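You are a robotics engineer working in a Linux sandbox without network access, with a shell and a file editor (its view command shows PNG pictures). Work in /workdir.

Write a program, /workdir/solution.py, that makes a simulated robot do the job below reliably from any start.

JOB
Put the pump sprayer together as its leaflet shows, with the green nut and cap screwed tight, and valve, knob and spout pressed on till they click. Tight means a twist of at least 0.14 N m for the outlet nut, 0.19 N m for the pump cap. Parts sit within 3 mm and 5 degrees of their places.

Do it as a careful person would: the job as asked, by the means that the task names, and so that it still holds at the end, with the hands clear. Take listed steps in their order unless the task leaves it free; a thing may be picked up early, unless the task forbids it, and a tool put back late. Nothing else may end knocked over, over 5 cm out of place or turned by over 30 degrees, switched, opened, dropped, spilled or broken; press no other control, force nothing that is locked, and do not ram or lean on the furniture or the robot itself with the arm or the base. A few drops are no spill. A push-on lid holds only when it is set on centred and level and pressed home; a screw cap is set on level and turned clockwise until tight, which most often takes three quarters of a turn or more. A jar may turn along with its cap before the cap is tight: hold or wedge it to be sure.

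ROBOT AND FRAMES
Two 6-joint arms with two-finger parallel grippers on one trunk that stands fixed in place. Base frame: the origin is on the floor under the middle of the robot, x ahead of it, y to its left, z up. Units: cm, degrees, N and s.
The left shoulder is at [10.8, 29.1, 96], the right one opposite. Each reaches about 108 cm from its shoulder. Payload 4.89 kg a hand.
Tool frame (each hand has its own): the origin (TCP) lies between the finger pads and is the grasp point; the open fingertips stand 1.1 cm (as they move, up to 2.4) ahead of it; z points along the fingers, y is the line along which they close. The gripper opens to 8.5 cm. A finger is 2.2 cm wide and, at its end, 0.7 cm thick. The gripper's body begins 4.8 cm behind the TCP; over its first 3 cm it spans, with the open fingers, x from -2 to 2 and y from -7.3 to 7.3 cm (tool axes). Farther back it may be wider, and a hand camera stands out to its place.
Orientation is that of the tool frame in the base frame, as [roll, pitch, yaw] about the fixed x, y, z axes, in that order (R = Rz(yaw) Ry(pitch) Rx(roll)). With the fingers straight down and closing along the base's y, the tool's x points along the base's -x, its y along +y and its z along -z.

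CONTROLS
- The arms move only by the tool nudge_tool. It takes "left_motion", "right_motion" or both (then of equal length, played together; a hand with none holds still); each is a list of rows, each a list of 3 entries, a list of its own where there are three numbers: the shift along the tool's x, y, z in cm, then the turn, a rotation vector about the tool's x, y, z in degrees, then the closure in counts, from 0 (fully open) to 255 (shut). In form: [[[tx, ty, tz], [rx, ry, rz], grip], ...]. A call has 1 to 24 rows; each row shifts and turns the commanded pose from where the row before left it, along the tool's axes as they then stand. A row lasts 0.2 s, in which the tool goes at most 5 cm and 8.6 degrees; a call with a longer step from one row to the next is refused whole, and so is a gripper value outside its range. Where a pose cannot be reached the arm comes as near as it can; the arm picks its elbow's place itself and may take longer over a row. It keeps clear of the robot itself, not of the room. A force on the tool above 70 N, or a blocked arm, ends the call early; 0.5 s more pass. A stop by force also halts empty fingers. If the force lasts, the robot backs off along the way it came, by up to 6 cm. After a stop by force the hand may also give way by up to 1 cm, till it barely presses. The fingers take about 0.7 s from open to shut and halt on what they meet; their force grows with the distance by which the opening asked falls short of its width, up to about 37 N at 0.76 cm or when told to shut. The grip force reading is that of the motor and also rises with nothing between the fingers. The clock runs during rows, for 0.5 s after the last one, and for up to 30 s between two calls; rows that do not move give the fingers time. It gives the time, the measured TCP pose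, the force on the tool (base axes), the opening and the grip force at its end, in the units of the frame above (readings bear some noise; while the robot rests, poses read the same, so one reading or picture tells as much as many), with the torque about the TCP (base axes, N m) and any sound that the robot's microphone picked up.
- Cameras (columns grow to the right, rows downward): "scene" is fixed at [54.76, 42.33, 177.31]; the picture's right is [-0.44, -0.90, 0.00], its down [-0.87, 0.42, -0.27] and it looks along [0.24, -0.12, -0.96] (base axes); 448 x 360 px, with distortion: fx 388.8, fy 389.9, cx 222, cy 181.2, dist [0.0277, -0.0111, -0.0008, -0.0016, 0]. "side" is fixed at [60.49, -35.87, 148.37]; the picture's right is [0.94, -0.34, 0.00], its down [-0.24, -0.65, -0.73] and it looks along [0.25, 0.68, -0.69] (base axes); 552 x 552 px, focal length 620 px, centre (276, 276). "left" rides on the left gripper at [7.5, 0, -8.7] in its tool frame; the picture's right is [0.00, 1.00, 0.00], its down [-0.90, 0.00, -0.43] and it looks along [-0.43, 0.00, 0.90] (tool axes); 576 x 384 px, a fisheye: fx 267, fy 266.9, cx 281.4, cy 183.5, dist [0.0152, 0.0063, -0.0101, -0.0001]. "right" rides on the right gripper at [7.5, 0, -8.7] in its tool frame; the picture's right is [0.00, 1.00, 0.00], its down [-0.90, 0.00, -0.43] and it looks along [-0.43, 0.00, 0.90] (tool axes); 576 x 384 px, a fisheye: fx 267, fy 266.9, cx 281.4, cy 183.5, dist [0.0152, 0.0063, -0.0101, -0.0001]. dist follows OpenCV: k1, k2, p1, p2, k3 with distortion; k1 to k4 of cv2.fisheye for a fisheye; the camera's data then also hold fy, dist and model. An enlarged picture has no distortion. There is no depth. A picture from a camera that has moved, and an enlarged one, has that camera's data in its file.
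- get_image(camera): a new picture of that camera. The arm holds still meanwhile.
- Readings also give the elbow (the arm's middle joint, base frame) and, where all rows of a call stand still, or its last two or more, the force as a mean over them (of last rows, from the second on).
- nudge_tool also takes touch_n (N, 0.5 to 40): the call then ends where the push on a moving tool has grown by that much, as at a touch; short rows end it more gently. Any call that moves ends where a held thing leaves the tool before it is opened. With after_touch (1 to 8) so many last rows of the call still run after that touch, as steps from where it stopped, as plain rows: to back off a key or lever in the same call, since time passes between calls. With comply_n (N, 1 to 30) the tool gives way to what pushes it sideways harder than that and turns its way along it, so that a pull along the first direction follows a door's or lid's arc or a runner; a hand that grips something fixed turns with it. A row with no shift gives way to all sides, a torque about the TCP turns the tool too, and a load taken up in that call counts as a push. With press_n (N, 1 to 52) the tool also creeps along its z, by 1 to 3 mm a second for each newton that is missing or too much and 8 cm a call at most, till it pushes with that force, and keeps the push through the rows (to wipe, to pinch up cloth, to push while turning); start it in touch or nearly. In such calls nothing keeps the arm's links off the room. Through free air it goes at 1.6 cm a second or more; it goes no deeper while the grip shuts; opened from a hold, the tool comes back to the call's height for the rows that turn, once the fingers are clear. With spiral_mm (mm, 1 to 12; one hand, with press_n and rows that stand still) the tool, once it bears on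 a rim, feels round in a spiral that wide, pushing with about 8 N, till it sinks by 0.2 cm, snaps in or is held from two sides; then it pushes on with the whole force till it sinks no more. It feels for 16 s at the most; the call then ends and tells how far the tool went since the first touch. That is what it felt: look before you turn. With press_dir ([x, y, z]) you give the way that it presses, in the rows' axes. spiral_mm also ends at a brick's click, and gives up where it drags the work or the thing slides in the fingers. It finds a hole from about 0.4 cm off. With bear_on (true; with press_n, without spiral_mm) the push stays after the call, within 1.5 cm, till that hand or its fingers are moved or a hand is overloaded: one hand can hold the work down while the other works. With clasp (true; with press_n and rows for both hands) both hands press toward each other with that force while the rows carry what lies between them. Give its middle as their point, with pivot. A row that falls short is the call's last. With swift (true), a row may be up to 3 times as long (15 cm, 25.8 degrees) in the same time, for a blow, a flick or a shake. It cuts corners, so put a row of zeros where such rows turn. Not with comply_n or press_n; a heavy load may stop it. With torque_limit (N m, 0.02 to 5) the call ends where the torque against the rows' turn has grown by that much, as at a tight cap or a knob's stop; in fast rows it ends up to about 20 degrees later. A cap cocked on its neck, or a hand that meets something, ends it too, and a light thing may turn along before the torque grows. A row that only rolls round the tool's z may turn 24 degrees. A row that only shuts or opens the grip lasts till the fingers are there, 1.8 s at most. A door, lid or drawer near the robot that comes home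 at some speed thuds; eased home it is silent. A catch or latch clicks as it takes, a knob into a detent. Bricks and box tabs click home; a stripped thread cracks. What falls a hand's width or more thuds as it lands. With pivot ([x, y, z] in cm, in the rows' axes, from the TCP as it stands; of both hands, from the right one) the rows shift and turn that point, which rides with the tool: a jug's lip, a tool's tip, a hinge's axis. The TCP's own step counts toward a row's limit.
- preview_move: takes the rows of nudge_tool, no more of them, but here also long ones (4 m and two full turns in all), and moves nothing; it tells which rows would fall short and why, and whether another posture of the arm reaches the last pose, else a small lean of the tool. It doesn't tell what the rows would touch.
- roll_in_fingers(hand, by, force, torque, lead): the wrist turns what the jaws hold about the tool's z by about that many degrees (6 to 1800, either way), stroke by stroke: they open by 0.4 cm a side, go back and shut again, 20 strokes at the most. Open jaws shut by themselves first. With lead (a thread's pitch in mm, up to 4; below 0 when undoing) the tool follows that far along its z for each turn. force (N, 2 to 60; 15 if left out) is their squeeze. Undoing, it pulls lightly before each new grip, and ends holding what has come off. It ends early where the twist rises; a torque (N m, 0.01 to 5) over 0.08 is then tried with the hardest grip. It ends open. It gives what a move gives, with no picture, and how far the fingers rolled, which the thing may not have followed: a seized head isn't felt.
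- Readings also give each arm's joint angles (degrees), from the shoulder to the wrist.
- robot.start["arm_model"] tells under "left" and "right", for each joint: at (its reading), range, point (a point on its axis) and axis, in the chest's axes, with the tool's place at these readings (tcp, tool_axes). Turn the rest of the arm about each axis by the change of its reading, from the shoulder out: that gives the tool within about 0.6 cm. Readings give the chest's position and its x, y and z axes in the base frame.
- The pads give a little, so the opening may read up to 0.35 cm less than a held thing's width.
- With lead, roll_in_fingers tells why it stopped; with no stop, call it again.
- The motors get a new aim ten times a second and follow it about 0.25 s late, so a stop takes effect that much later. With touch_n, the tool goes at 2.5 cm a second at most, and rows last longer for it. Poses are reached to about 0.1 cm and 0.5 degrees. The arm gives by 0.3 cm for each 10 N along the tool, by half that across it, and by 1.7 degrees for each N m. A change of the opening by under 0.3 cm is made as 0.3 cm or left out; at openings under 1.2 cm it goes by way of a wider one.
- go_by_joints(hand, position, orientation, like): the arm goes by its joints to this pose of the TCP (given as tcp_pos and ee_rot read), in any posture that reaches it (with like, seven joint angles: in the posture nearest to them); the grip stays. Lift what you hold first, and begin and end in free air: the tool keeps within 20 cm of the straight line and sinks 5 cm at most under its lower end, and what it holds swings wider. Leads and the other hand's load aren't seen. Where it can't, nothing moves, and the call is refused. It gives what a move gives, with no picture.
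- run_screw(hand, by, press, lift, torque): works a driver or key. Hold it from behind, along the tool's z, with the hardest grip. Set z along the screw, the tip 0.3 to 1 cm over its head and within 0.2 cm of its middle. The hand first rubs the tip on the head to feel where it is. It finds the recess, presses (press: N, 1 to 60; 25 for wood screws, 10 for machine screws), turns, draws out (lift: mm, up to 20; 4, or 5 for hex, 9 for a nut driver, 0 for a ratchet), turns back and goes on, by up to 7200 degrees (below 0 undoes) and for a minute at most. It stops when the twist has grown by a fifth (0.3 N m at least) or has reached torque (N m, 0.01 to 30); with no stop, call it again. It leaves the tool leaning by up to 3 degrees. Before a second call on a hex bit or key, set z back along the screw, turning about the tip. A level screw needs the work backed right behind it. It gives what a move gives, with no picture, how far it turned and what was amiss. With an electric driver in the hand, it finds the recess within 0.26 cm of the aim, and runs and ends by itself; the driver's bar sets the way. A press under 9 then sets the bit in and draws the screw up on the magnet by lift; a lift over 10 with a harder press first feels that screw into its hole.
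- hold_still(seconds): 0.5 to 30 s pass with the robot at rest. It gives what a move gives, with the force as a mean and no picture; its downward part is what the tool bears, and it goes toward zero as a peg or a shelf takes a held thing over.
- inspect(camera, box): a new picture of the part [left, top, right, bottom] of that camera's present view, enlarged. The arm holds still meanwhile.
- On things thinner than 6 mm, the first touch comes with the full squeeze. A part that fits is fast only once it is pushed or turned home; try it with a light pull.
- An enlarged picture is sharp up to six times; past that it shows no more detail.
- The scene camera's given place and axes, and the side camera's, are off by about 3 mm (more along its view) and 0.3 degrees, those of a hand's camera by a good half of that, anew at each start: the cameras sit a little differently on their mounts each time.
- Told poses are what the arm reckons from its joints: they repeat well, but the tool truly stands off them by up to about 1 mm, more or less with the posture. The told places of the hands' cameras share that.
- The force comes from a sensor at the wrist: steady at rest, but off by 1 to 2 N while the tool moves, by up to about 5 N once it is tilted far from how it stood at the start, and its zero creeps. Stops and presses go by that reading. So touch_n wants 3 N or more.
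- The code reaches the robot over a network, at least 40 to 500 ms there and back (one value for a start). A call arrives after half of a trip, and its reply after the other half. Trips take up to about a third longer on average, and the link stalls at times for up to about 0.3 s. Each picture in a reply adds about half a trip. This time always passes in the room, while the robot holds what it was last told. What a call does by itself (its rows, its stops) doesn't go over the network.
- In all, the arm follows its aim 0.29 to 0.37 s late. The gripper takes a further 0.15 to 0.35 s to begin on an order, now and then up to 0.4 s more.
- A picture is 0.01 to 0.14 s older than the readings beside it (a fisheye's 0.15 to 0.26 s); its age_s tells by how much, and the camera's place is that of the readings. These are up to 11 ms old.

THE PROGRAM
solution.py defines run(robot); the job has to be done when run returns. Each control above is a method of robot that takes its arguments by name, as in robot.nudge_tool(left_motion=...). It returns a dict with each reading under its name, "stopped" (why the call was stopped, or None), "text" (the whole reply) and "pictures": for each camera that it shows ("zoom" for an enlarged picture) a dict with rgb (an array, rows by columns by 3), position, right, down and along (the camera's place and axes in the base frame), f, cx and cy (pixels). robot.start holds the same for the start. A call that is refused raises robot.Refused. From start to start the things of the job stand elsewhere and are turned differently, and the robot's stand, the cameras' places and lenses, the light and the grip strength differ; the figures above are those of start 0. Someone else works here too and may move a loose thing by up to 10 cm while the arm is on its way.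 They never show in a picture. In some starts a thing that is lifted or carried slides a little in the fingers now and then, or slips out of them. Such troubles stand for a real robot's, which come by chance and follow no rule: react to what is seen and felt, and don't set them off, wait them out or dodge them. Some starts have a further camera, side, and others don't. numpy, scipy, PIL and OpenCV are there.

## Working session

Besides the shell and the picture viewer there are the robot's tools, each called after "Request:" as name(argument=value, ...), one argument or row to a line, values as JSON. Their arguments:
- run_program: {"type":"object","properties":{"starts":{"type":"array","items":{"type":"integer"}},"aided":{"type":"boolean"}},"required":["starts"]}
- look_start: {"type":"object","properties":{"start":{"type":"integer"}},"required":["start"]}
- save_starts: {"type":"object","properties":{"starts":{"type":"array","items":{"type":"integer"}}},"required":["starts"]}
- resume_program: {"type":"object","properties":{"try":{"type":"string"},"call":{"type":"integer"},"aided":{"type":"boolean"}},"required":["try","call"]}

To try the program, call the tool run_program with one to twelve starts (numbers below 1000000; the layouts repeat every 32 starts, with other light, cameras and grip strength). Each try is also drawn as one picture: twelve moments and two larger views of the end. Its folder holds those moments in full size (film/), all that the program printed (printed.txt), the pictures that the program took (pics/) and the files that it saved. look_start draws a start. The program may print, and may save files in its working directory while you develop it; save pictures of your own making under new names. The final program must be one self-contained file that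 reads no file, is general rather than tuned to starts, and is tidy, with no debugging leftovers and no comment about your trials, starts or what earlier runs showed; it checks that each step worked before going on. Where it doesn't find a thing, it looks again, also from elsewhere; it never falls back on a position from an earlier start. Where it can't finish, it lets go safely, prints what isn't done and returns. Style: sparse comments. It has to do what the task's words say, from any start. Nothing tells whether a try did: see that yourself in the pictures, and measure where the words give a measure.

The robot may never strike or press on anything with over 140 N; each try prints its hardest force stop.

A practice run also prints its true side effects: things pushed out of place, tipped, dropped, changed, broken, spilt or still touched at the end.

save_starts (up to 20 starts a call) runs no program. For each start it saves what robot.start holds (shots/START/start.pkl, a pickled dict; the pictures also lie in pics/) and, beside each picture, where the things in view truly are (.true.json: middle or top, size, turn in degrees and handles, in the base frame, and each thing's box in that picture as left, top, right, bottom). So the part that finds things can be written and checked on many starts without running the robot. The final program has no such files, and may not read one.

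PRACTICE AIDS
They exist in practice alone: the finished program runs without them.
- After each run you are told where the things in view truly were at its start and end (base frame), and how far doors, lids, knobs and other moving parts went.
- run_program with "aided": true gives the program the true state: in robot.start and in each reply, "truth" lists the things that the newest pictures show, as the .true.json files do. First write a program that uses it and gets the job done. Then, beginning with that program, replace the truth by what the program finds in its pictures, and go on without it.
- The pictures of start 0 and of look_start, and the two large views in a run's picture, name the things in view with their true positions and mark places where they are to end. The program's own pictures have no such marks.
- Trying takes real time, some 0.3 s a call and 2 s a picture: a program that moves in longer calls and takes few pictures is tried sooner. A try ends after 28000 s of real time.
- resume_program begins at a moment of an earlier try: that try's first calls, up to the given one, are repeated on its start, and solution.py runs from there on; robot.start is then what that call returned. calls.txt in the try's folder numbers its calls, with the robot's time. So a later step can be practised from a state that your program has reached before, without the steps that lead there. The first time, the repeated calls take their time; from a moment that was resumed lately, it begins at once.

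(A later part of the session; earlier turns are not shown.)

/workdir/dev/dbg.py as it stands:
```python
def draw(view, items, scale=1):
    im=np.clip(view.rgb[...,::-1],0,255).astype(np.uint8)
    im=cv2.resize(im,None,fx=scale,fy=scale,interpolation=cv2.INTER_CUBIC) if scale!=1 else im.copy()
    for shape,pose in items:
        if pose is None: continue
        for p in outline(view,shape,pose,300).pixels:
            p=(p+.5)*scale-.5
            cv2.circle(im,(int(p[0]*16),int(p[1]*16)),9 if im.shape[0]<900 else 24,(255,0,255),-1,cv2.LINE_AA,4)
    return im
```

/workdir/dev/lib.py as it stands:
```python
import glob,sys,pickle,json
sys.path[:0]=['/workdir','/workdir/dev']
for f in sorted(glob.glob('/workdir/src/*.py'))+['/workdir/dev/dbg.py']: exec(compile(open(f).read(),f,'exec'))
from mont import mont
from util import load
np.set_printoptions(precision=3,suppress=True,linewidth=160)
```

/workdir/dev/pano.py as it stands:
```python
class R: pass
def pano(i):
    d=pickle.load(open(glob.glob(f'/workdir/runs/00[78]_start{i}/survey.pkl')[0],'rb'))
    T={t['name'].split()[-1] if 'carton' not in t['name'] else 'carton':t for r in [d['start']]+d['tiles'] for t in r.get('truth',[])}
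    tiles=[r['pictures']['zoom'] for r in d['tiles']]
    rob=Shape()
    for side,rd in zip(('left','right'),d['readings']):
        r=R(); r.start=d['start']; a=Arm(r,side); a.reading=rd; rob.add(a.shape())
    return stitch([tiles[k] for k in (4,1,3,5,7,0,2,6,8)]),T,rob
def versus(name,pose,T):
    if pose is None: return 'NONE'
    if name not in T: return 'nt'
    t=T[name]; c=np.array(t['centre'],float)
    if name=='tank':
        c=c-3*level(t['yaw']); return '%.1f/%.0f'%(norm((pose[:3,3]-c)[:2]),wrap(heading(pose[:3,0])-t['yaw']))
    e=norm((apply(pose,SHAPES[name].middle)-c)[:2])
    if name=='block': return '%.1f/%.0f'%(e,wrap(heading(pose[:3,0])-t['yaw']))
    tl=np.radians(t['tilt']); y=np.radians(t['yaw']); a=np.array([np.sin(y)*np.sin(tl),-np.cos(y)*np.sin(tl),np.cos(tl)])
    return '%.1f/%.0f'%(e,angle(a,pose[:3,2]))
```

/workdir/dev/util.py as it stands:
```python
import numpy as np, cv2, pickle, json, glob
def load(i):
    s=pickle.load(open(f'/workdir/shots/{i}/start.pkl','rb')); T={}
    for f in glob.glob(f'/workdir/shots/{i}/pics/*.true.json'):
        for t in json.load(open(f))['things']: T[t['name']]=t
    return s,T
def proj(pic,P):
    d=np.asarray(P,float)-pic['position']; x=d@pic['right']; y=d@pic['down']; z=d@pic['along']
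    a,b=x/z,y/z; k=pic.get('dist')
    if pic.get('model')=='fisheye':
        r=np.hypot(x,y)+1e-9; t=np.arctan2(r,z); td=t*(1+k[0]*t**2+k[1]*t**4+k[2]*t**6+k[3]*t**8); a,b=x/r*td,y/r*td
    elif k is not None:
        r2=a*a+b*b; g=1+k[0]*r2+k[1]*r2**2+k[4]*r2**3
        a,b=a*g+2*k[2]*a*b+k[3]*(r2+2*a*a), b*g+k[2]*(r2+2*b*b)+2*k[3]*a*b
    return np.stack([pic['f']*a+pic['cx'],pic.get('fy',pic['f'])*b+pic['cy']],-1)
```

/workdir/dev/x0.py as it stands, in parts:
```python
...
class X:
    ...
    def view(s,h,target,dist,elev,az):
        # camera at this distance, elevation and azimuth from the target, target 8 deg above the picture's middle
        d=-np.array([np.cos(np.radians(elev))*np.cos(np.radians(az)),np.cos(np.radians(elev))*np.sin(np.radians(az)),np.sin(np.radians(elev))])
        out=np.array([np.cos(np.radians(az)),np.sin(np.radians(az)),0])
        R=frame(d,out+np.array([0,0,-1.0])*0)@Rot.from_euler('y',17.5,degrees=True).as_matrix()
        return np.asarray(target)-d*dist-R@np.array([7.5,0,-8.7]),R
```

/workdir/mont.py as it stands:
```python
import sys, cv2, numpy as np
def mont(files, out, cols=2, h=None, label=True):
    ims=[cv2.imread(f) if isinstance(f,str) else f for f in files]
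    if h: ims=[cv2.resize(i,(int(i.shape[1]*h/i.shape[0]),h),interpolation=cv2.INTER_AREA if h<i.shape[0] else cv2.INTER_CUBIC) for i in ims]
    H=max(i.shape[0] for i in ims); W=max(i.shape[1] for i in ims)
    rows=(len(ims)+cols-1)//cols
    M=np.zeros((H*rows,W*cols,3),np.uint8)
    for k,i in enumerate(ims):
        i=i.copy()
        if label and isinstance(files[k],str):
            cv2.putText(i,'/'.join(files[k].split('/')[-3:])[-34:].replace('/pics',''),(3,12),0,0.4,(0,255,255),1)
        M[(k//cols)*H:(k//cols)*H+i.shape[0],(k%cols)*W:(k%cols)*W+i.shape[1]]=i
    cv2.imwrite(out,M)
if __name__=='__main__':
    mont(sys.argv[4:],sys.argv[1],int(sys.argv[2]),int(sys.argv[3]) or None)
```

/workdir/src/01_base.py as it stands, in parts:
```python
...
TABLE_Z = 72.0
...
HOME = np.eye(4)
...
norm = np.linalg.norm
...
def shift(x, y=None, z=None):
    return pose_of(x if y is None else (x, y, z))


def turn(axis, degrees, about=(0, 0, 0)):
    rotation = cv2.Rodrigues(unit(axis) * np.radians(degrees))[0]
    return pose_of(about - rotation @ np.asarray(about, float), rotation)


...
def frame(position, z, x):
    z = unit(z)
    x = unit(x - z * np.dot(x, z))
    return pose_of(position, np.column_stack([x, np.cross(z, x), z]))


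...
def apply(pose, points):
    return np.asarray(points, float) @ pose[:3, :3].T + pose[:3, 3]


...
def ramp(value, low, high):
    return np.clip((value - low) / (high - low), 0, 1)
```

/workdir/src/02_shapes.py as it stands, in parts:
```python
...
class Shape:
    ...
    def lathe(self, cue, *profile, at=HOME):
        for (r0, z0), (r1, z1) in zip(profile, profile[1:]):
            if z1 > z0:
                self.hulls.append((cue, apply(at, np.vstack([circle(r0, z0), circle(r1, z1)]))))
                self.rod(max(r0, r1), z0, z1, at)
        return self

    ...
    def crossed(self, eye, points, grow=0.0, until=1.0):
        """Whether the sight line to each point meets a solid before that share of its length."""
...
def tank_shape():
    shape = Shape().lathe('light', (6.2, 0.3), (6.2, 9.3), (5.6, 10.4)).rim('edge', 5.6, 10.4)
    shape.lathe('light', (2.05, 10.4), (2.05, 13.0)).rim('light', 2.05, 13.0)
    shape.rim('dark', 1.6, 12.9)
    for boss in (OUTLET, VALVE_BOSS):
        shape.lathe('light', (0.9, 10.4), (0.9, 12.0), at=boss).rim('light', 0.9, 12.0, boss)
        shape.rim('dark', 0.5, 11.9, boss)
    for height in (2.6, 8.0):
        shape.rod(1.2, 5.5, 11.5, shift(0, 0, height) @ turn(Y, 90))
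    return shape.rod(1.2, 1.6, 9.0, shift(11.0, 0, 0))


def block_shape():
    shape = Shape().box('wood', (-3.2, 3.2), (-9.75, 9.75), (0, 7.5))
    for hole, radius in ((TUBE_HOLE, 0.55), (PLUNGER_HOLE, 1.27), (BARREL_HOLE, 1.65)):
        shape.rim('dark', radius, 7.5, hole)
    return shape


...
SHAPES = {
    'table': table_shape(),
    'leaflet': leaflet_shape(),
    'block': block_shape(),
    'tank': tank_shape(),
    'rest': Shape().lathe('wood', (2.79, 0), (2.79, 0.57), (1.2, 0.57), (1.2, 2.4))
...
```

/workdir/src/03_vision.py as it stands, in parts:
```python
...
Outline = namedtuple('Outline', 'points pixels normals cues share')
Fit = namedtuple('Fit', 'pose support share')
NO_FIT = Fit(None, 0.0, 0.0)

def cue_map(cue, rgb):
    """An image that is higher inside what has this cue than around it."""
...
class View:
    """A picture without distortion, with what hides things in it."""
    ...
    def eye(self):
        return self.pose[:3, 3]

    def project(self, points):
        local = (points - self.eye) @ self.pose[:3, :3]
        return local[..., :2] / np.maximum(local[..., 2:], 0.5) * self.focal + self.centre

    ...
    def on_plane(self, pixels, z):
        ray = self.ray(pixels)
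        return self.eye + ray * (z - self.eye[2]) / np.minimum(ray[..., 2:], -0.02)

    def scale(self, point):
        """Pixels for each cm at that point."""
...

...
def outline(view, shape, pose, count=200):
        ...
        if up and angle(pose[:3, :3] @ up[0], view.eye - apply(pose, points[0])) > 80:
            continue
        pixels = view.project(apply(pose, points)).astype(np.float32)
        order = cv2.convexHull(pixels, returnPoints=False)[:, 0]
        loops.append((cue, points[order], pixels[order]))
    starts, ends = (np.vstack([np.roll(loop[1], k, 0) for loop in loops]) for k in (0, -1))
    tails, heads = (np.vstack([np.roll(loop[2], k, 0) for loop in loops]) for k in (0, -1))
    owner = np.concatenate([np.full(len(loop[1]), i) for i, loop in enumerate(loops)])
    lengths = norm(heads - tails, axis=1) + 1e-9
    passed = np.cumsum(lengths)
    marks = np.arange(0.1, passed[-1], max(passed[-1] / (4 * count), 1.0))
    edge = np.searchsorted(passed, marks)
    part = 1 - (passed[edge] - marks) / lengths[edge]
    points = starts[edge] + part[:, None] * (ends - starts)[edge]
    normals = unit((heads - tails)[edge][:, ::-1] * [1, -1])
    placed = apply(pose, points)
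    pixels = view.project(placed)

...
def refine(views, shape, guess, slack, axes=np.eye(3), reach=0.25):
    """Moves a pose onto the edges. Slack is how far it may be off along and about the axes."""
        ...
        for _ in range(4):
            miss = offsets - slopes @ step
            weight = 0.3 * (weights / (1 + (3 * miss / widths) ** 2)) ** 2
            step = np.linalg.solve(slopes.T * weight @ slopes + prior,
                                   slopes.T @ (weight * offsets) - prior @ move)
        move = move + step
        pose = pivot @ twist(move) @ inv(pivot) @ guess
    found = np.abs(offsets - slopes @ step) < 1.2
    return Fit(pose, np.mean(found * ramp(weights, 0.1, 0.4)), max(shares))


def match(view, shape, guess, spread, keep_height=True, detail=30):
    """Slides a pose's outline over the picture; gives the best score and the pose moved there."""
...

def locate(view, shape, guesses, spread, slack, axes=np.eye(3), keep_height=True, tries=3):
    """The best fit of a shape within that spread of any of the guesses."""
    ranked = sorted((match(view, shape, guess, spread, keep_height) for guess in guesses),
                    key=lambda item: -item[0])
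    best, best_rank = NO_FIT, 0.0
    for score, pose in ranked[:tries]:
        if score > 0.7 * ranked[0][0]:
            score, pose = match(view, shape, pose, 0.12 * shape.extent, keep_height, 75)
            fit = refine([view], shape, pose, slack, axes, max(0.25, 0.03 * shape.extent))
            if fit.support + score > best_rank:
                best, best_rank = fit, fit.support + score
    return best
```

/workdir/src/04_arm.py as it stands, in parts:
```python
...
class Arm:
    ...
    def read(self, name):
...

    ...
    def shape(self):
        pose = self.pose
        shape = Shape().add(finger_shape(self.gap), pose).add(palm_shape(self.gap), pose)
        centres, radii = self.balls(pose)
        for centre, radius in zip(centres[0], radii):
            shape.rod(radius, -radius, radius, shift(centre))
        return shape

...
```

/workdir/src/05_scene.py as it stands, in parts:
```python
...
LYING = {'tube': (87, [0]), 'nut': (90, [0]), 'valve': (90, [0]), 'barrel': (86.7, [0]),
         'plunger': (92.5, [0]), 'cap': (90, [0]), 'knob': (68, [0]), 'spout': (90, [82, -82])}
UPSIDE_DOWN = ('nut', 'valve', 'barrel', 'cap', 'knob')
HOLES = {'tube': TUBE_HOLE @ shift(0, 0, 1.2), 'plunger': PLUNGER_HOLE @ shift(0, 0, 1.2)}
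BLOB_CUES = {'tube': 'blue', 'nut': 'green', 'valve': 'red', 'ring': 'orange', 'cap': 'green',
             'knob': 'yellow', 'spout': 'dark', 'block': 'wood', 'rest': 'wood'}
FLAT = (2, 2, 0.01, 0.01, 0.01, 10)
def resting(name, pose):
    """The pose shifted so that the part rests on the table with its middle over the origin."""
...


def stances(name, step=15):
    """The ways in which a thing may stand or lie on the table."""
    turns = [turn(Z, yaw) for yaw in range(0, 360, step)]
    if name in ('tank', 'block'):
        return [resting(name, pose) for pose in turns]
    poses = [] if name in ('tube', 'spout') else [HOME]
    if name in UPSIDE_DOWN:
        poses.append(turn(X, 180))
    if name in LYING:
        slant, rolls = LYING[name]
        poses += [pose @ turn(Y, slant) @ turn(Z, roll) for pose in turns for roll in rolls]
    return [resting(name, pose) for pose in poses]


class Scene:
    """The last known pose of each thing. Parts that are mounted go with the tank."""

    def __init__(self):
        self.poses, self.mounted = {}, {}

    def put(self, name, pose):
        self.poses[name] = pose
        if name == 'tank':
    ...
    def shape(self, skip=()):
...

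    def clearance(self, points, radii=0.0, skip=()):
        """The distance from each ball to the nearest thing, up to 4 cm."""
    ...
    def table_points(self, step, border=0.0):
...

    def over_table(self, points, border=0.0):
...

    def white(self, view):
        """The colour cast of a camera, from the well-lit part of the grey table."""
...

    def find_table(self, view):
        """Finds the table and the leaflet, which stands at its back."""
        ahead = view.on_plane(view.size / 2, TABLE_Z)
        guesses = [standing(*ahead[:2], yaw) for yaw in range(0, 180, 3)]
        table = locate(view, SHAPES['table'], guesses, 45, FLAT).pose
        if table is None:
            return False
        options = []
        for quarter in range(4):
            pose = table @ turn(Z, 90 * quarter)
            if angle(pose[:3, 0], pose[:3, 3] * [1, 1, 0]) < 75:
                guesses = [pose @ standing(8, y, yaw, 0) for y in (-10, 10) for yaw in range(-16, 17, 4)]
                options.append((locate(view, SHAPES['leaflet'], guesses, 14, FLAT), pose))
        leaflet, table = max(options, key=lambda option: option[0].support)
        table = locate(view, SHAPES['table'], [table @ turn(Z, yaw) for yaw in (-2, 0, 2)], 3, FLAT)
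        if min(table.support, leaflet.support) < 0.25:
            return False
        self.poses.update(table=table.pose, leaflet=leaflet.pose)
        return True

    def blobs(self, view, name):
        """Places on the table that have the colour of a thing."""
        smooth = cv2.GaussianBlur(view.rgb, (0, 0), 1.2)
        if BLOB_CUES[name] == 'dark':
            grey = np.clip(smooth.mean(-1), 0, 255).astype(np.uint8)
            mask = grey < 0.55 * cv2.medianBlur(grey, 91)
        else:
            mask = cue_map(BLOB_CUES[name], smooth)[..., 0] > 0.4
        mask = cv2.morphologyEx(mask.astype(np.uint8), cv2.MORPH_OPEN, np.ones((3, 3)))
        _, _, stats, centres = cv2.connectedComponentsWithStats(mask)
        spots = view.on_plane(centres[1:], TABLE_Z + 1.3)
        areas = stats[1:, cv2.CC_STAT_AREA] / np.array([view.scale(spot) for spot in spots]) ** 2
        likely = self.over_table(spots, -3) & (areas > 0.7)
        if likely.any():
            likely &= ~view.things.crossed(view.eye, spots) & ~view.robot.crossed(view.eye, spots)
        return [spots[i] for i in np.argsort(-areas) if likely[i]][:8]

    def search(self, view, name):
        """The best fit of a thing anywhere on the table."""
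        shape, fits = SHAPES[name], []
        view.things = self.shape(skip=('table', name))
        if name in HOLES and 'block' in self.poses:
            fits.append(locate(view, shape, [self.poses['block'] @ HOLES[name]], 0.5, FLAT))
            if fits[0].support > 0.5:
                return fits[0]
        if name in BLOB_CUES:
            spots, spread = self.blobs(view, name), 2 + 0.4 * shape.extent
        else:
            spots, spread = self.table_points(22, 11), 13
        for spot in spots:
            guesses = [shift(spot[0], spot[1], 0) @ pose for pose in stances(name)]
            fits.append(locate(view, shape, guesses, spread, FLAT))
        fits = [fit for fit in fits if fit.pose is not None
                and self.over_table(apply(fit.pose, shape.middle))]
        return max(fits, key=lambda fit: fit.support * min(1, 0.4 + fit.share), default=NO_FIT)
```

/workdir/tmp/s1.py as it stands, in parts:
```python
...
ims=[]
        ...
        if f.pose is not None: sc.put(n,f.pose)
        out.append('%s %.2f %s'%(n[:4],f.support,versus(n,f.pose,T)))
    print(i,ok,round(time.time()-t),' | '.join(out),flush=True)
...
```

View /workdir/tmp/a.png

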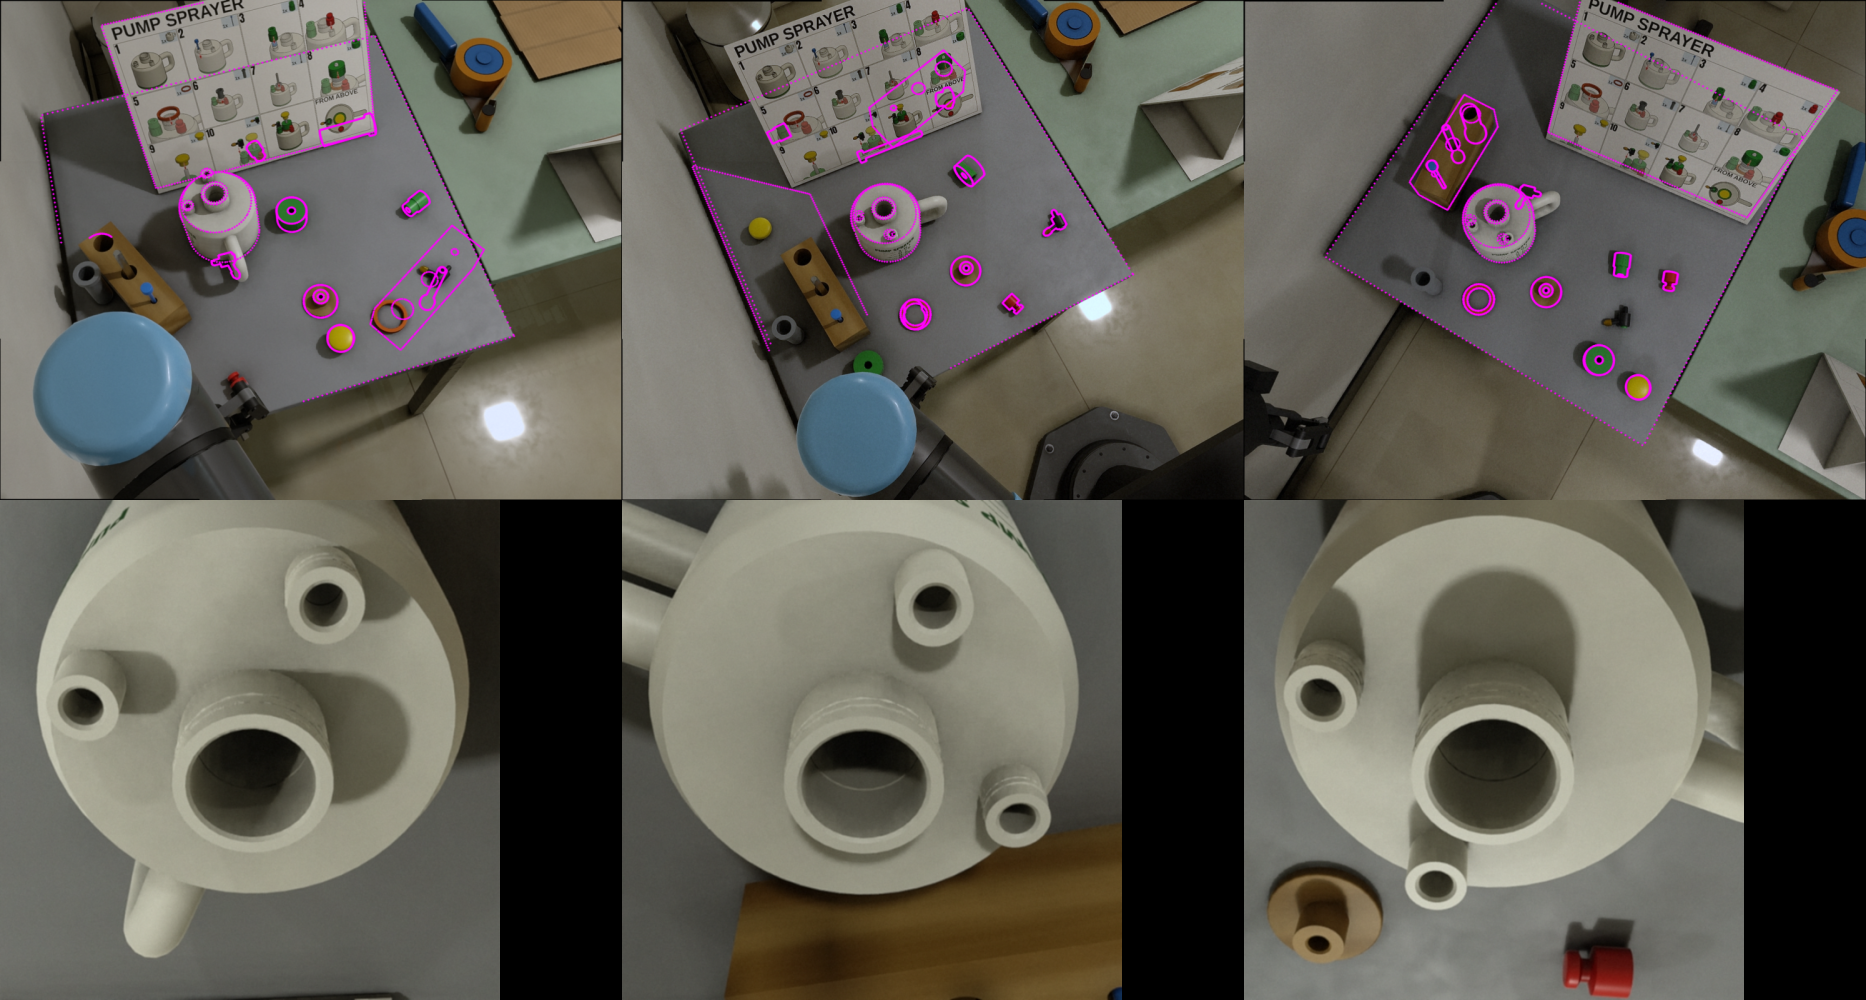

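```bash
cd /workdir && python3 - <<'E'
s=open('src/02_shapes.py').read()
old=s[s.index("    for height in (2.6, 8.0):"):s.index("def block_shape")]
new='''    bends = np.array([(5.5, 0, 8.1), (9.4, 0, 8.1), (11.0, 0, 6.6), (11.0, 0, 3.7), (9.4, 0, 2.2),
                      (5.5, 0, 2.2)])
    for a, b in zip(bends, bends[1:]):
        shape.lathe('light', (1.15, -0.4), (1.15, norm(b - a) + 0.4), at=frame(a, b - a, Y))
    return shape


'''
s=s.replace(old,new)
open('src/02_shapes.py','w').write(s)
s=open('src/03_vision.py').read()
s=s.replace('''    lengths = norm(heads - tails, axis=1) + 1e-9
''','''    is_hole = np.array([False] * len(shape.hulls) + [cue == 'dark' for cue, *_ in shape.rims])
    lengths = norm(heads - tails, axis=1) * np.where(is_hole[owner], 3, 1) + 1e-9
''')
s=s.replace('''            score, pose = match(view, shape, pose, 0.12 * shape.extent, keep_height, 75)
            fit = refine([view], shape, pose, slack, axes, max(0.25, 0.03 * shape.extent))
            if fit.support + score > best_rank:
                best, best_rank = fit, fit.support + score
    return best
''','''            pose = match(view, shape, pose, 0.12 * shape.extent, keep_height, 75)[1]
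            fit = refine([view], shape, pose, slack, axes, max(0.25, 0.03 * shape.extent))
            if fit.pose is not None:
                score = match(view, shape, fit.pose, 0, keep_height, 75)[0]
                if score > best.score:
                    best = fit._replace(score=score)
    return best
''').replace("best, best_rank = NO_FIT, 0.0","best = NO_FIT")
s=s.replace("'pose support share')","'pose support share score')").replace("Fit(None, 0.0, 0.0)","Fit(None, 0.0, 0.0, 0.0)").replace("max(shares))","max(shares), 0.0)")
open('src/03_vision.py','w').write(s)
s=open('src/04_arm.py').read()
s=s.replace("zip(centres[0], radii):","zip(centres[0], 0.75 * radii):")
open('src/04_arm.py','w').write(s)
s=open('src/05_scene.py').read()
s=s.replace("option[0].support)","option[0].score)").replace("key=lambda fit: fit.support * min(1, 0.4 + fit.share)","key=lambda fit: fit.score")
s=s.replace('''                and self.over_table(apply(fit.pose, shape.middle))]''','''                and self.over_table(apply(fit.pose, shape.middle))
                and self.clearance(apply(fit.pose, shape.corners), skip=('table', name)).min() > -0.9]''')
open('src/05_scene.py','w').write(s)
E
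sed -i "s/out.append('%s %.2f %s'%(n\[:4\],f.support,/out.append('%s %.0f,%.0f %s'%(n[:4],f.support*100,f.score*100,/" tmp/s1.py
sed -i "s/    return '%.1f\/%.0f'%(e,angle(a,pose\[:3,2\]))/    if name=='valve': a=np.cross(Z,a)\n    return '%.1f\/%.0f'%(e,angle(a,pose[:3,2]))/" dev/pano.py
cat > tmp/r1.sh <<'E'
export OMP_NUM_THREADS=1; (python3 tmp/s1.py 0 1 2 3 4 5 6 7 > tmp/o1 2>&1 & python3 tmp/s1.py 8 9 10 11 12 13 14 15 > tmp/o2 2>&1; wait); cat tmp/o1 tmp/o2
E
bash tmp/r1.sh
```

```text
0 True 25 tank 71,63 0.5/6 | bloc 71,70 nt | rest 78,85 nt | cap 86,85 0.6/0 | knob 96,83 0.6/0 | ring 52,53 0.6/0 | nut 92,78 0.6/0 | valv 88,57 0.5/0 | tube 98,85 0.4/0 | plun 87,82 0.4/0 | barr 96,89 0.5/0 | spou 75,51 0.5/0
1 True 21 tank 86,77 0.3/-0 | bloc 56,71 nt | rest 82,83 0.3/0 | cap 96,83 0.2/0 | knob 98,75 0.3/0 | ring 72,73 0.4/0 | nut 86,81 0.4/0 | valv 43,31 43.5/145 | tube 0,0 NONE | plun 89,75 0.1/0 | barr 99,87 0.2/0 | spou 91,67 0.4/1
2 True 24 tank 67,61 0.7/5 | bloc 69,73 0.8/0 | rest 82,85 0.6/0 | cap 98,79 0.6/0 | knob 98,79 0.7/0 | ring 77,71 0.5/0 | nut 88,69 0.5/0 | valv 68,64 1.0/1 | tube 89,83 0.8/0 | plun 84,83 0.9/0 | barr 90,80 0.9/0 | spou 37,42 0.6/10
3 True 22 tank 71,63 0.4/5 | bloc 37,41 nt | rest 86,83 0.2/0 | cap 94,78 0.2/0 | knob 100,81 0.2/0 | ring 87,60 0.3/0 | nut 58,58 0.3/173 | valv 88,74 0.2/1 | tube 98,86 0.3/0 | plun 88,82 0.3/0 | barr 45,75 8.9/180 | spou 72,45 28.7/68
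4 True 22 tank 80,79 0.7/0 | bloc 62,60 nt | rest 80,82 0.6/0 | cap 97,80 0.5/0 | knob 97,76 0.6/0 | ring 68,70 0.6/0 | nut 97,73 0.7/0 | valv 82,74 0.7/0 | tube 100,83 0.5/0 | plun 88,72 0.5/0 | barr 92,77 7.7/180 | spou 79,59 0.6/0
5 True 23 tank 66,64 0.3/5 | bloc 39,43 0.4/-6 | rest 84,81 0.4/0 | cap 35,35 40.5/90 | knob 98,68 0.5/180 | ring 74,64 0.4/0 | nut 33,36 21.1/161 | valv 81,66 0.5/1 | tube 96,83 0.4/0 | plun 85,80 0.4/0 | barr 92,87 0.4/0 | spou 70,62 0.4/1
6 True 23 tank 85,80 0.2/0 | bloc 77,58 nt | rest 83,85 0.3/0 | cap 92,85 0.3/0 | knob 94,75 0.3/0 | ring 79,53 0.3/0 | nut 94,79 0.3/0 | valv 90,77 0.3/0 | tube 98,83 0.4/0 | plun 88,82 0.4/0 | barr 46,78 5.4/180 | spou 56,48 0.3/3
7 True 24 tank 87,75 0.2/1 | bloc 74,58 0.3/-0 | rest 78,85 nt | cap 94,79 0.4/0 | knob 100,71 0.4/0 | ring 75,65 0.4/0 | nut 90,62 0.4/0 | valv 73,57 0.3/0 | tube 98,78 0.3/0 | plun 96,83 0.3/0 | barr 91,73 12.7/180 | spou 56,54 0.2/3
8 True 25 tank 53,59 0.6/65 | bloc 74,69 0.3/0 | rest 85,83 nt | cap 92,78 0.2/0 | knob 100,75 0.3/0 | ring 78,61 0.4/0 | nut 88,72 0.2/0 | valv 94,77 0.4/0 | tube 99,83 0.2/0 | plun 91,81 0.3/0 | barr 80,76 49.4/87 | spou 90,67 0.2/0
9 True 21 tank 85,80 0.3/0 | bloc 75,62 0.4/0 | rest 84,84 0.4/0 | cap 95,82 0.3/0 | knob 100,75 0.4/0 | ring 76,65 0.3/0 | nut 87,76 0.4/0 | valv 85,60 0.4/1 | tube 99,85 0.4/0 | plun 89,85 0.5/0 | barr 84,80 41.0/87 | spou 80,61 0.4/1
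10 True 24 tank 85,78 0.5/-0 | bloc 34,32 nt | rest 82,83 nt | cap 96,82 0.6/0 | knob 98,76 0.6/0 | ring 75,70 0.7/0 | nut 80,70 0.6/0 | valv 41,61 0.3/90 | tube 96,86 0.5/0 | plun 84,80 0.5/0 | barr 27,67 27.6/180 | spou 80,64 0.7/1
11 True 24 tank 84,77 0.5/0 | bloc 73,63 0.5/0 | rest 81,81 0.3/0 | cap 94,83 0.3/0 | knob 99,73 0.4/0 | ring 76,63 0.4/0 | nut 92,70 0.4/1 | valv 88,74 0.4/2 | tube 99,85 0.4/0 | plun 83,79 0.4/0 | barr 62,78 46.1/180 | spou 71,62 0.4/2
12 True 22 tank 71,67 0.2/-3 | bloc 78,57 0.2/0 | rest 76,84 nt | cap 94,82 0.2/0 | knob 98,68 0.2/0 | ring 67,54 0.2/0 | nut 79,70 0.2/0 | valv 88,75 0.1/1 | tube 91,83 0.2/0 | plun 90,83 0.2/0 | barr 69,58 41.5/180 | spou 75,60 0.3/3
13 True 23 tank 85,76 0.2/0 | bloc 75,61 0.3/-0 | rest 75,86 0.4/0 | cap 97,73 0.3/0 | knob 100,71 0.5/0 | ring 72,65 0.5/0 | nut 96,77 0.5/0 | valv 86,75 0.5/1 | tube 96,77 0.3/0 | plun 95,84 0.2/0 | barr 96,84 0.2/0 | spou 65,48 0.6/0
14 True 23 tank 85,81 0.3/-0 | bloc 75,73 nt | rest 90,87 0.3/0 | cap 96,73 0.3/0 | knob 98,75 0.3/0 | ring 68,62 0.3/0 | nut 44,34 29.5/90 | valv 86,64 0.3/0 | tube 99,78 0.3/0 | plun 85,81 0.4/0 | barr 87,68 0.3/0 | spou 90,70 0.2/0
15 True 22 tank 86,79 0.6/0 | bloc 78,76 0.6/-0 | rest 83,84 0.5/0 | cap 96,82 0.5/0 | knob 96,75 0.4/0 | ring 68,57 0.5/0 | nut 96,79 0.4/1 | valv 83,70 0.5/0 | tube 95,83 0.6/0 | plun 73,81 0.6/0 | barr 72,62 13.3/87 | spou 48,45 32.0/42
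```

```bash
cd /workdir && python3 - <<'E'
s=open('src/03_vision.py').read()
old=s[s.index('def locate('):]
new='''def locate(view, shape, guesses, spread, slack, axes=np.eye(3), keep_height=True):
    """The best fit of a shape within that spread of any of the guesses."""
    for detail, kept in ((30, 8), (75, 3)):
        ranked = sorted((match(view, shape, guess, spread, keep_height, detail) for guess in guesses),
                        key=lambda item: -item[0])
        guesses = [pose for score, pose in ranked[:kept] if score > 0.7 * ranked[0][0]]
        spread = min(spread, 0.12 * shape.extent)
        if not guesses:
            return NO_FIT
    best = NO_FIT
    for guess in guesses:
        pose, support = refine([view], shape, guess, slack, axes, max(0.25, 0.03 * shape.extent))
        if support:
            score = (support + match(view, shape, pose, 0, keep_height, 75)[0]) / 2
            best = max(best, Fit(pose, score), key=lambda fit: fit.score)
    return best
'''
s=s.replace(old,new)
s=s.replace("'pose support share score')","'pose score')").replace("Fit(None, 0.0, 0.0, 0.0)","Fit(None, 0.0)")
s=s.replace("np.mean(found * ramp(weights, 0.1, 0.4)), max(shares), 0.0)","np.mean(found * ramp(weights, 0.1, 0.4)) * min(1, 0.5 + max(shares)))")
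open('src/03_vision.py','w').write(s)

s=open('src/05_scene.py').read()
s=s.replace("min(table.support, leaflet.support)","min(table.score, leaflet.score)")
s=s.replace("'knob': 'yellow', 'spout': 'dark',","'knob': 'yellow', 'spout': 'dark', 'barrel': 'dark',")
old=s[s.index('def stances('):s.index('class Scene')]
new='''def stances(name, step=15, any_way=True):
    """The ways in which a thing is laid out on the table, or else may have fallen there."""
    turns = [turn(Z, yaw) for yaw in range(0, 360, step)]
    poses = turns if name in ('tank', 'block') else [] if name in ('tube', 'spout') else [HOME]
    if any_way and name in UPSIDE_DOWN:
        poses.append(turn(X, 180))
    if name in LYING and (any_way or name in ('nut', 'valve', 'spout')):
        slant, rolls = LYING[name]
        poses += [pose @ turn(Y, slant) @ turn(Z, roll) for pose in turns for roll in rolls]
    return [resting(name, pose) for pose in poses]


'''
s=s.replace(old,new)
old=s[s.index('    def blobs('):]
new='''    def blobs(self, view, name):
        """Places on the table that have the colour of a thing."""
        smooth = cv2.GaussianBlur(view.rgb, (0, 0), 1.2)
        if BLOB_CUES[name] == 'dark':
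            grey = np.clip(smooth.mean(-1), 0, 255).astype(np.uint8)
            mask = grey < 0.5 * cv2.medianBlur(grey, 2 * round(view.focal / 40) + 1)
        else:
            mask = cue_map(BLOB_CUES[name], smooth)[..., 0] > 0.4
        mask = cv2.morphologyEx(mask.astype(np.uint8), cv2.MORPH_OPEN, np.ones((3, 3)))
        _, _, stats, centres = cv2.connectedComponentsWithStats(mask)
        spots = view.on_plane(centres[1:], TABLE_Z + {'barrel': 9.5, 'block': 5}.get(name, 1.3))
        areas = stats[1:, cv2.CC_STAT_AREA] / np.array([view.scale(spot) for spot in spots]) ** 2
        likely = self.over_table(spots, -2) & (areas > 0.7)
        if likely.any():
            likely &= ~view.things.crossed(view.eye, spots) & ~view.robot.crossed(view.eye, spots)
        return [spots[i] for i in np.argsort(-areas) if likely[i]][:12]

    def best_at(self, view, name, spots, spread, any_way):
        """The best fit of a thing that rests on the table near any of these spots."""
        shape = SHAPES[name]
        for step in (15, 5):
            best, poses = NO_FIT, stances(name, step, any_way)
            for spot in spots if poses else []:
                fit = locate(view, shape, [shift(*spot[:2], 0) @ pose for pose in poses], spread, FLAT)
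                if fit.score > best.score and self.has_room(name, fit.pose):
                    best = fit
            if not best.score:
                break
            spots, spread = [apply(best.pose, shape.middle)], 1.0
        return best

    def has_room(self, name, pose):
        corners = apply(pose, SHAPES[name].corners)
        return (self.over_table(corners.mean(0))
                and self.clearance(corners, skip=('table', name)).min() > -0.9)

    def search(self, view, name, any_way=False):
        """The best fit of a thing anywhere on the table."""
        view.things = self.shape(skip=('table', name))
        if name in HOLES and not any_way:
            return locate(view, SHAPES[name], [self.poses['block'] @ HOLES[name]], 0.5, FLAT)
        if name in BLOB_CUES and not (any_way and name == 'barrel'):
            return self.best_at(view, name, self.blobs(view, name), 1.5 + 0.4 * SHAPES[name].extent,
                                any_way)
        return self.best_at(view, name, self.table_points(22, 11), 13, any_way)
'''
s=s.replace(old,new)
open('src/05_scene.py','w').write(s)
E
sed -i "s/out.append('%s %.0f,%.0f %s'%(n\[:4\],f.support\*100,/out.append('%s %.0f %s'%(n[:4],/" tmp/s1.py; bash tmp/r1.sh
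```

```text
0 True 30 tank 71 0.5/90 | bloc 71 nt | rest 81 nt | cap 86 0.6/0 | knob 89 0.6/0 | ring 59 0.6/0 | nut 85 0.6/0 | valv 74 0.5/0 | tube 92 0.4/0 | plun 84 0.4/0 | barr 93 0.5/0 | spou 64 0.5/0
1 True 25 tank 82 0.3/-0 | bloc 45 nt | rest 82 0.3/0 | cap 90 0.2/0 | knob 87 0.3/0 | ring 72 0.4/0 | nut 83 0.4/0 | valv 0 NONE | tube 0 NONE | plun 49 3.9/0 | barr 94 0.2/0 | spou 79 0.4/1
2 True 26 tank 79 0.7/0 | bloc 71 0.8/0 | rest 83 0.6/0 | cap 88 0.6/0 | knob 89 0.7/0 | ring 73 0.5/0 | nut 78 0.5/0 | valv 70 0.9/1 | tube 86 0.8/0 | plun 84 0.9/0 | barr 43 5.8/0 | spou 63 0.4/0
3 True 27 tank 82 0.4/0 | bloc 20 nt | rest 85 0.2/0 | cap 31 17.6/0 | knob 90 0.2/0 | ring 75 0.3/0 | nut 35 18.0/90 | valv 82 0.2/1 | tube 0 NONE | plun 54 43.3/0 | barr 79 0.3/0 | spou 49 28.7/68
4 True 26 tank 80 0.7/0 | bloc 64 nt | rest 81 0.6/0 | cap 88 0.5/0 | knob 86 0.6/0 | ring 70 0.6/0 | nut 85 0.7/0 | valv 78 0.7/2 | tube 92 0.5/0 | plun 79 0.5/0 | barr 78 0.7/0 | spou 70 0.6/0
5 True 28 tank 63 0.3/-17 | bloc 72 0.4/0 | rest 83 0.4/0 | cap 32 39.7/0 | knob 83 0.5/0 | ring 70 0.4/0 | nut 37 20.2/89 | valv 73 0.5/0 | tube 91 0.4/0 | plun 82 0.4/0 | barr 89 0.4/0 | spou 66 0.4/1
6 True 27 tank 82 0.2/0 | bloc 68 nt | rest 84 0.3/0 | cap 89 0.3/0 | knob 85 0.3/0 | ring 67 0.3/0 | nut 86 0.3/0 | valv 84 0.3/1 | tube 90 0.4/0 | plun 85 0.4/0 | barr 81 0.2/0 | spou 66 0.3/0
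7 True 25 tank 81 0.2/1 | bloc 66 0.3/-0 | rest 82 nt | cap 87 0.4/0 | knob 86 0.4/0 | ring 70 0.4/0 | nut 76 0.4/0 | valv 64 0.3/0 | tube 88 0.3/0 | plun 89 0.3/0 | barr 79 0.3/0 | spou 66 0.4/0
8 True 28 tank 58 0.5/17 | bloc 71 0.3/0 | rest 84 nt | cap 85 0.2/0 | knob 88 0.3/0 | ring 69 0.4/0 | nut 80 0.2/0 | valv 85 0.4/0 | tube 91 0.2/0 | plun 86 0.3/0 | barr 71 0.2/0 | spou 78 0.2/0
9 True 27 tank 83 0.3/0 | bloc 69 0.5/0 | rest 84 0.4/0 | cap 89 0.3/0 | knob 88 0.4/0 | ring 70 0.3/0 | nut 81 0.4/1 | valv 72 0.4/1 | tube 92 0.4/0 | plun 87 0.5/0 | barr 74 0.5/0 | spou 71 0.4/1
10 True 24 tank 81 0.5/-0 | bloc 64 nt | rest 83 nt | cap 89 0.6/0 | knob 87 0.6/0 | ring 73 0.7/0 | nut 75 0.6/0 | valv 66 0.5/0 | tube 90 0.5/0 | plun 82 0.5/0 | barr 73 0.6/0 | spou 72 0.7/1
11 True 27 tank 81 0.5/0 | bloc 68 0.5/0 | rest 81 0.3/0 | cap 89 0.3/0 | knob 86 0.4/0 | ring 68 0.4/0 | nut 81 0.4/1 | valv 81 0.4/2 | tube 92 0.4/0 | plun 81 0.4/0 | barr 69 0.4/0 | spou 66 0.4/1
12 True 26 tank 80 0.2/-0 | bloc 67 0.2/0 | rest 80 nt | cap 88 0.2/0 | knob 83 0.2/0 | ring 61 0.2/0 | nut 75 0.2/0 | valv 83 0.1/0 | tube 87 0.2/0 | plun 87 0.2/0 | barr 74 0.2/0 | spou 68 0.3/3
13 True 26 tank 81 0.2/0 | bloc 68 0.3/-0 | rest 81 0.4/0 | cap 85 0.3/0 | knob 86 0.5/0 | ring 68 0.5/0 | nut 87 0.5/0 | valv 82 0.5/0 | tube 87 0.3/0 | plun 89 0.2/0 | barr 90 0.2/0 | spou 78 0.4/0
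14 True 24 tank 83 0.3/-0 | bloc 74 nt | rest 88 0.3/0 | cap 85 0.3/0 | knob 87 0.3/0 | ring 65 0.3/0 | nut 0 NONE | valv 75 0.3/0 | tube 88 0.3/0 | plun 83 0.4/0 | barr 77 0.3/0 | spou 80 0.2/0
15 True 24 tank 83 0.6/0 | bloc 77 0.6/-0 | rest 83 0.5/0 | cap 89 0.5/0 | knob 86 0.4/0 | ring 63 0.5/0 | nut 88 0.4/0 | valv 76 0.5/0 | tube 89 0.6/0 | plun 77 0.6/0 | barr 81 0.6/0 | spou 58 0.5/24
```

```bash
cd /workdir && sed -i 's/spots, spread = \[apply(best.pose, shape.middle)\], 1.0/spots, spread = [apply(best.pose, shape.middle)], 0.6 * shape.extent/' src/05_scene.py && cat > tmp/s3.py <<'E'
exec(open('/workdir/dev/lib.py').read()); exec(open('/workdir/dev/pano.py').read())
ims=[]
for i,n,c in ((3,'block',(86,47,76)),(1,'block',(78,47,76)),(2,'barrel',(65.4,63.2,78)),(8,'tank',(81,44,80))):
    p,T,rob=pano(i); v=View(p); v.robot=rob; sc=Scene(); t=time.time()
    ok=sc.find_table(v); w=sc.white(v); v=View(p,w); v.robot=rob
    v.things=sc.shape(('table',))
    if n!='tank': print(np.round(sc.blobs(v,n),1))
    f=sc.search(v,n); print(i,f.score,versus(n,f.pose,T))
    u=v.project(np.array(c,float)).astype(int); sl=np.s_[max(0,u[1]-150):u[1]+150,max(0,u[0]-150):u[0]+150]
    ims.append(draw(v,[(SHAPES[n],f.pose)])[sl]); ims.append(cv2.cvtColor((cue_map('wood',v.rgb)*255).astype(np.uint8),cv2.COLOR_GRAY2BGR)[sl] if n=='block' else np.clip(v.rgb[sl][...,::-1]*1.5,0,255).astype(np.uint8))
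mont(ims,'tmp/a.png',4,400)
E
python3 tmp/s3.py
```

```text
[[86.  46.9 77. ]
 [71.8 19.1 77. ]
 [55.9 37.4 77. ]
 [56.5 32.1 77. ]
 [72.5  7.  77. ]
 [56.5 35.3 77. ]
 [56.6 33.8 77. ]]
3 0.7324358737745487 nt
[[ 78.1  47.4  77. ]
 [ 65.7  20.1  77. ]
 [ 65.9   2.5  77. ]
 [121.4  49.   77. ]]
1 0.638881433972105 nt
[[84.9 63.9 81.5]
 [78.2  2.6 81.5]
 [55.1 63.8 81.5]
 [63.9  7.3 81.5]
 [75.2 53.8 81.5]
 [75.4 40.9 81.5]
 [62.9 57.8 81.5]
 [92.  31.9 81.5]
 [74.2 48.5 81.5]
 [80.3 23.8 81.5]
 [55.6 21.  81.5]
 [67.1 42.6 81.5]]
2 0.8493265492476494 0.9/0
8 0.7602677159817226 0.5/-0
```

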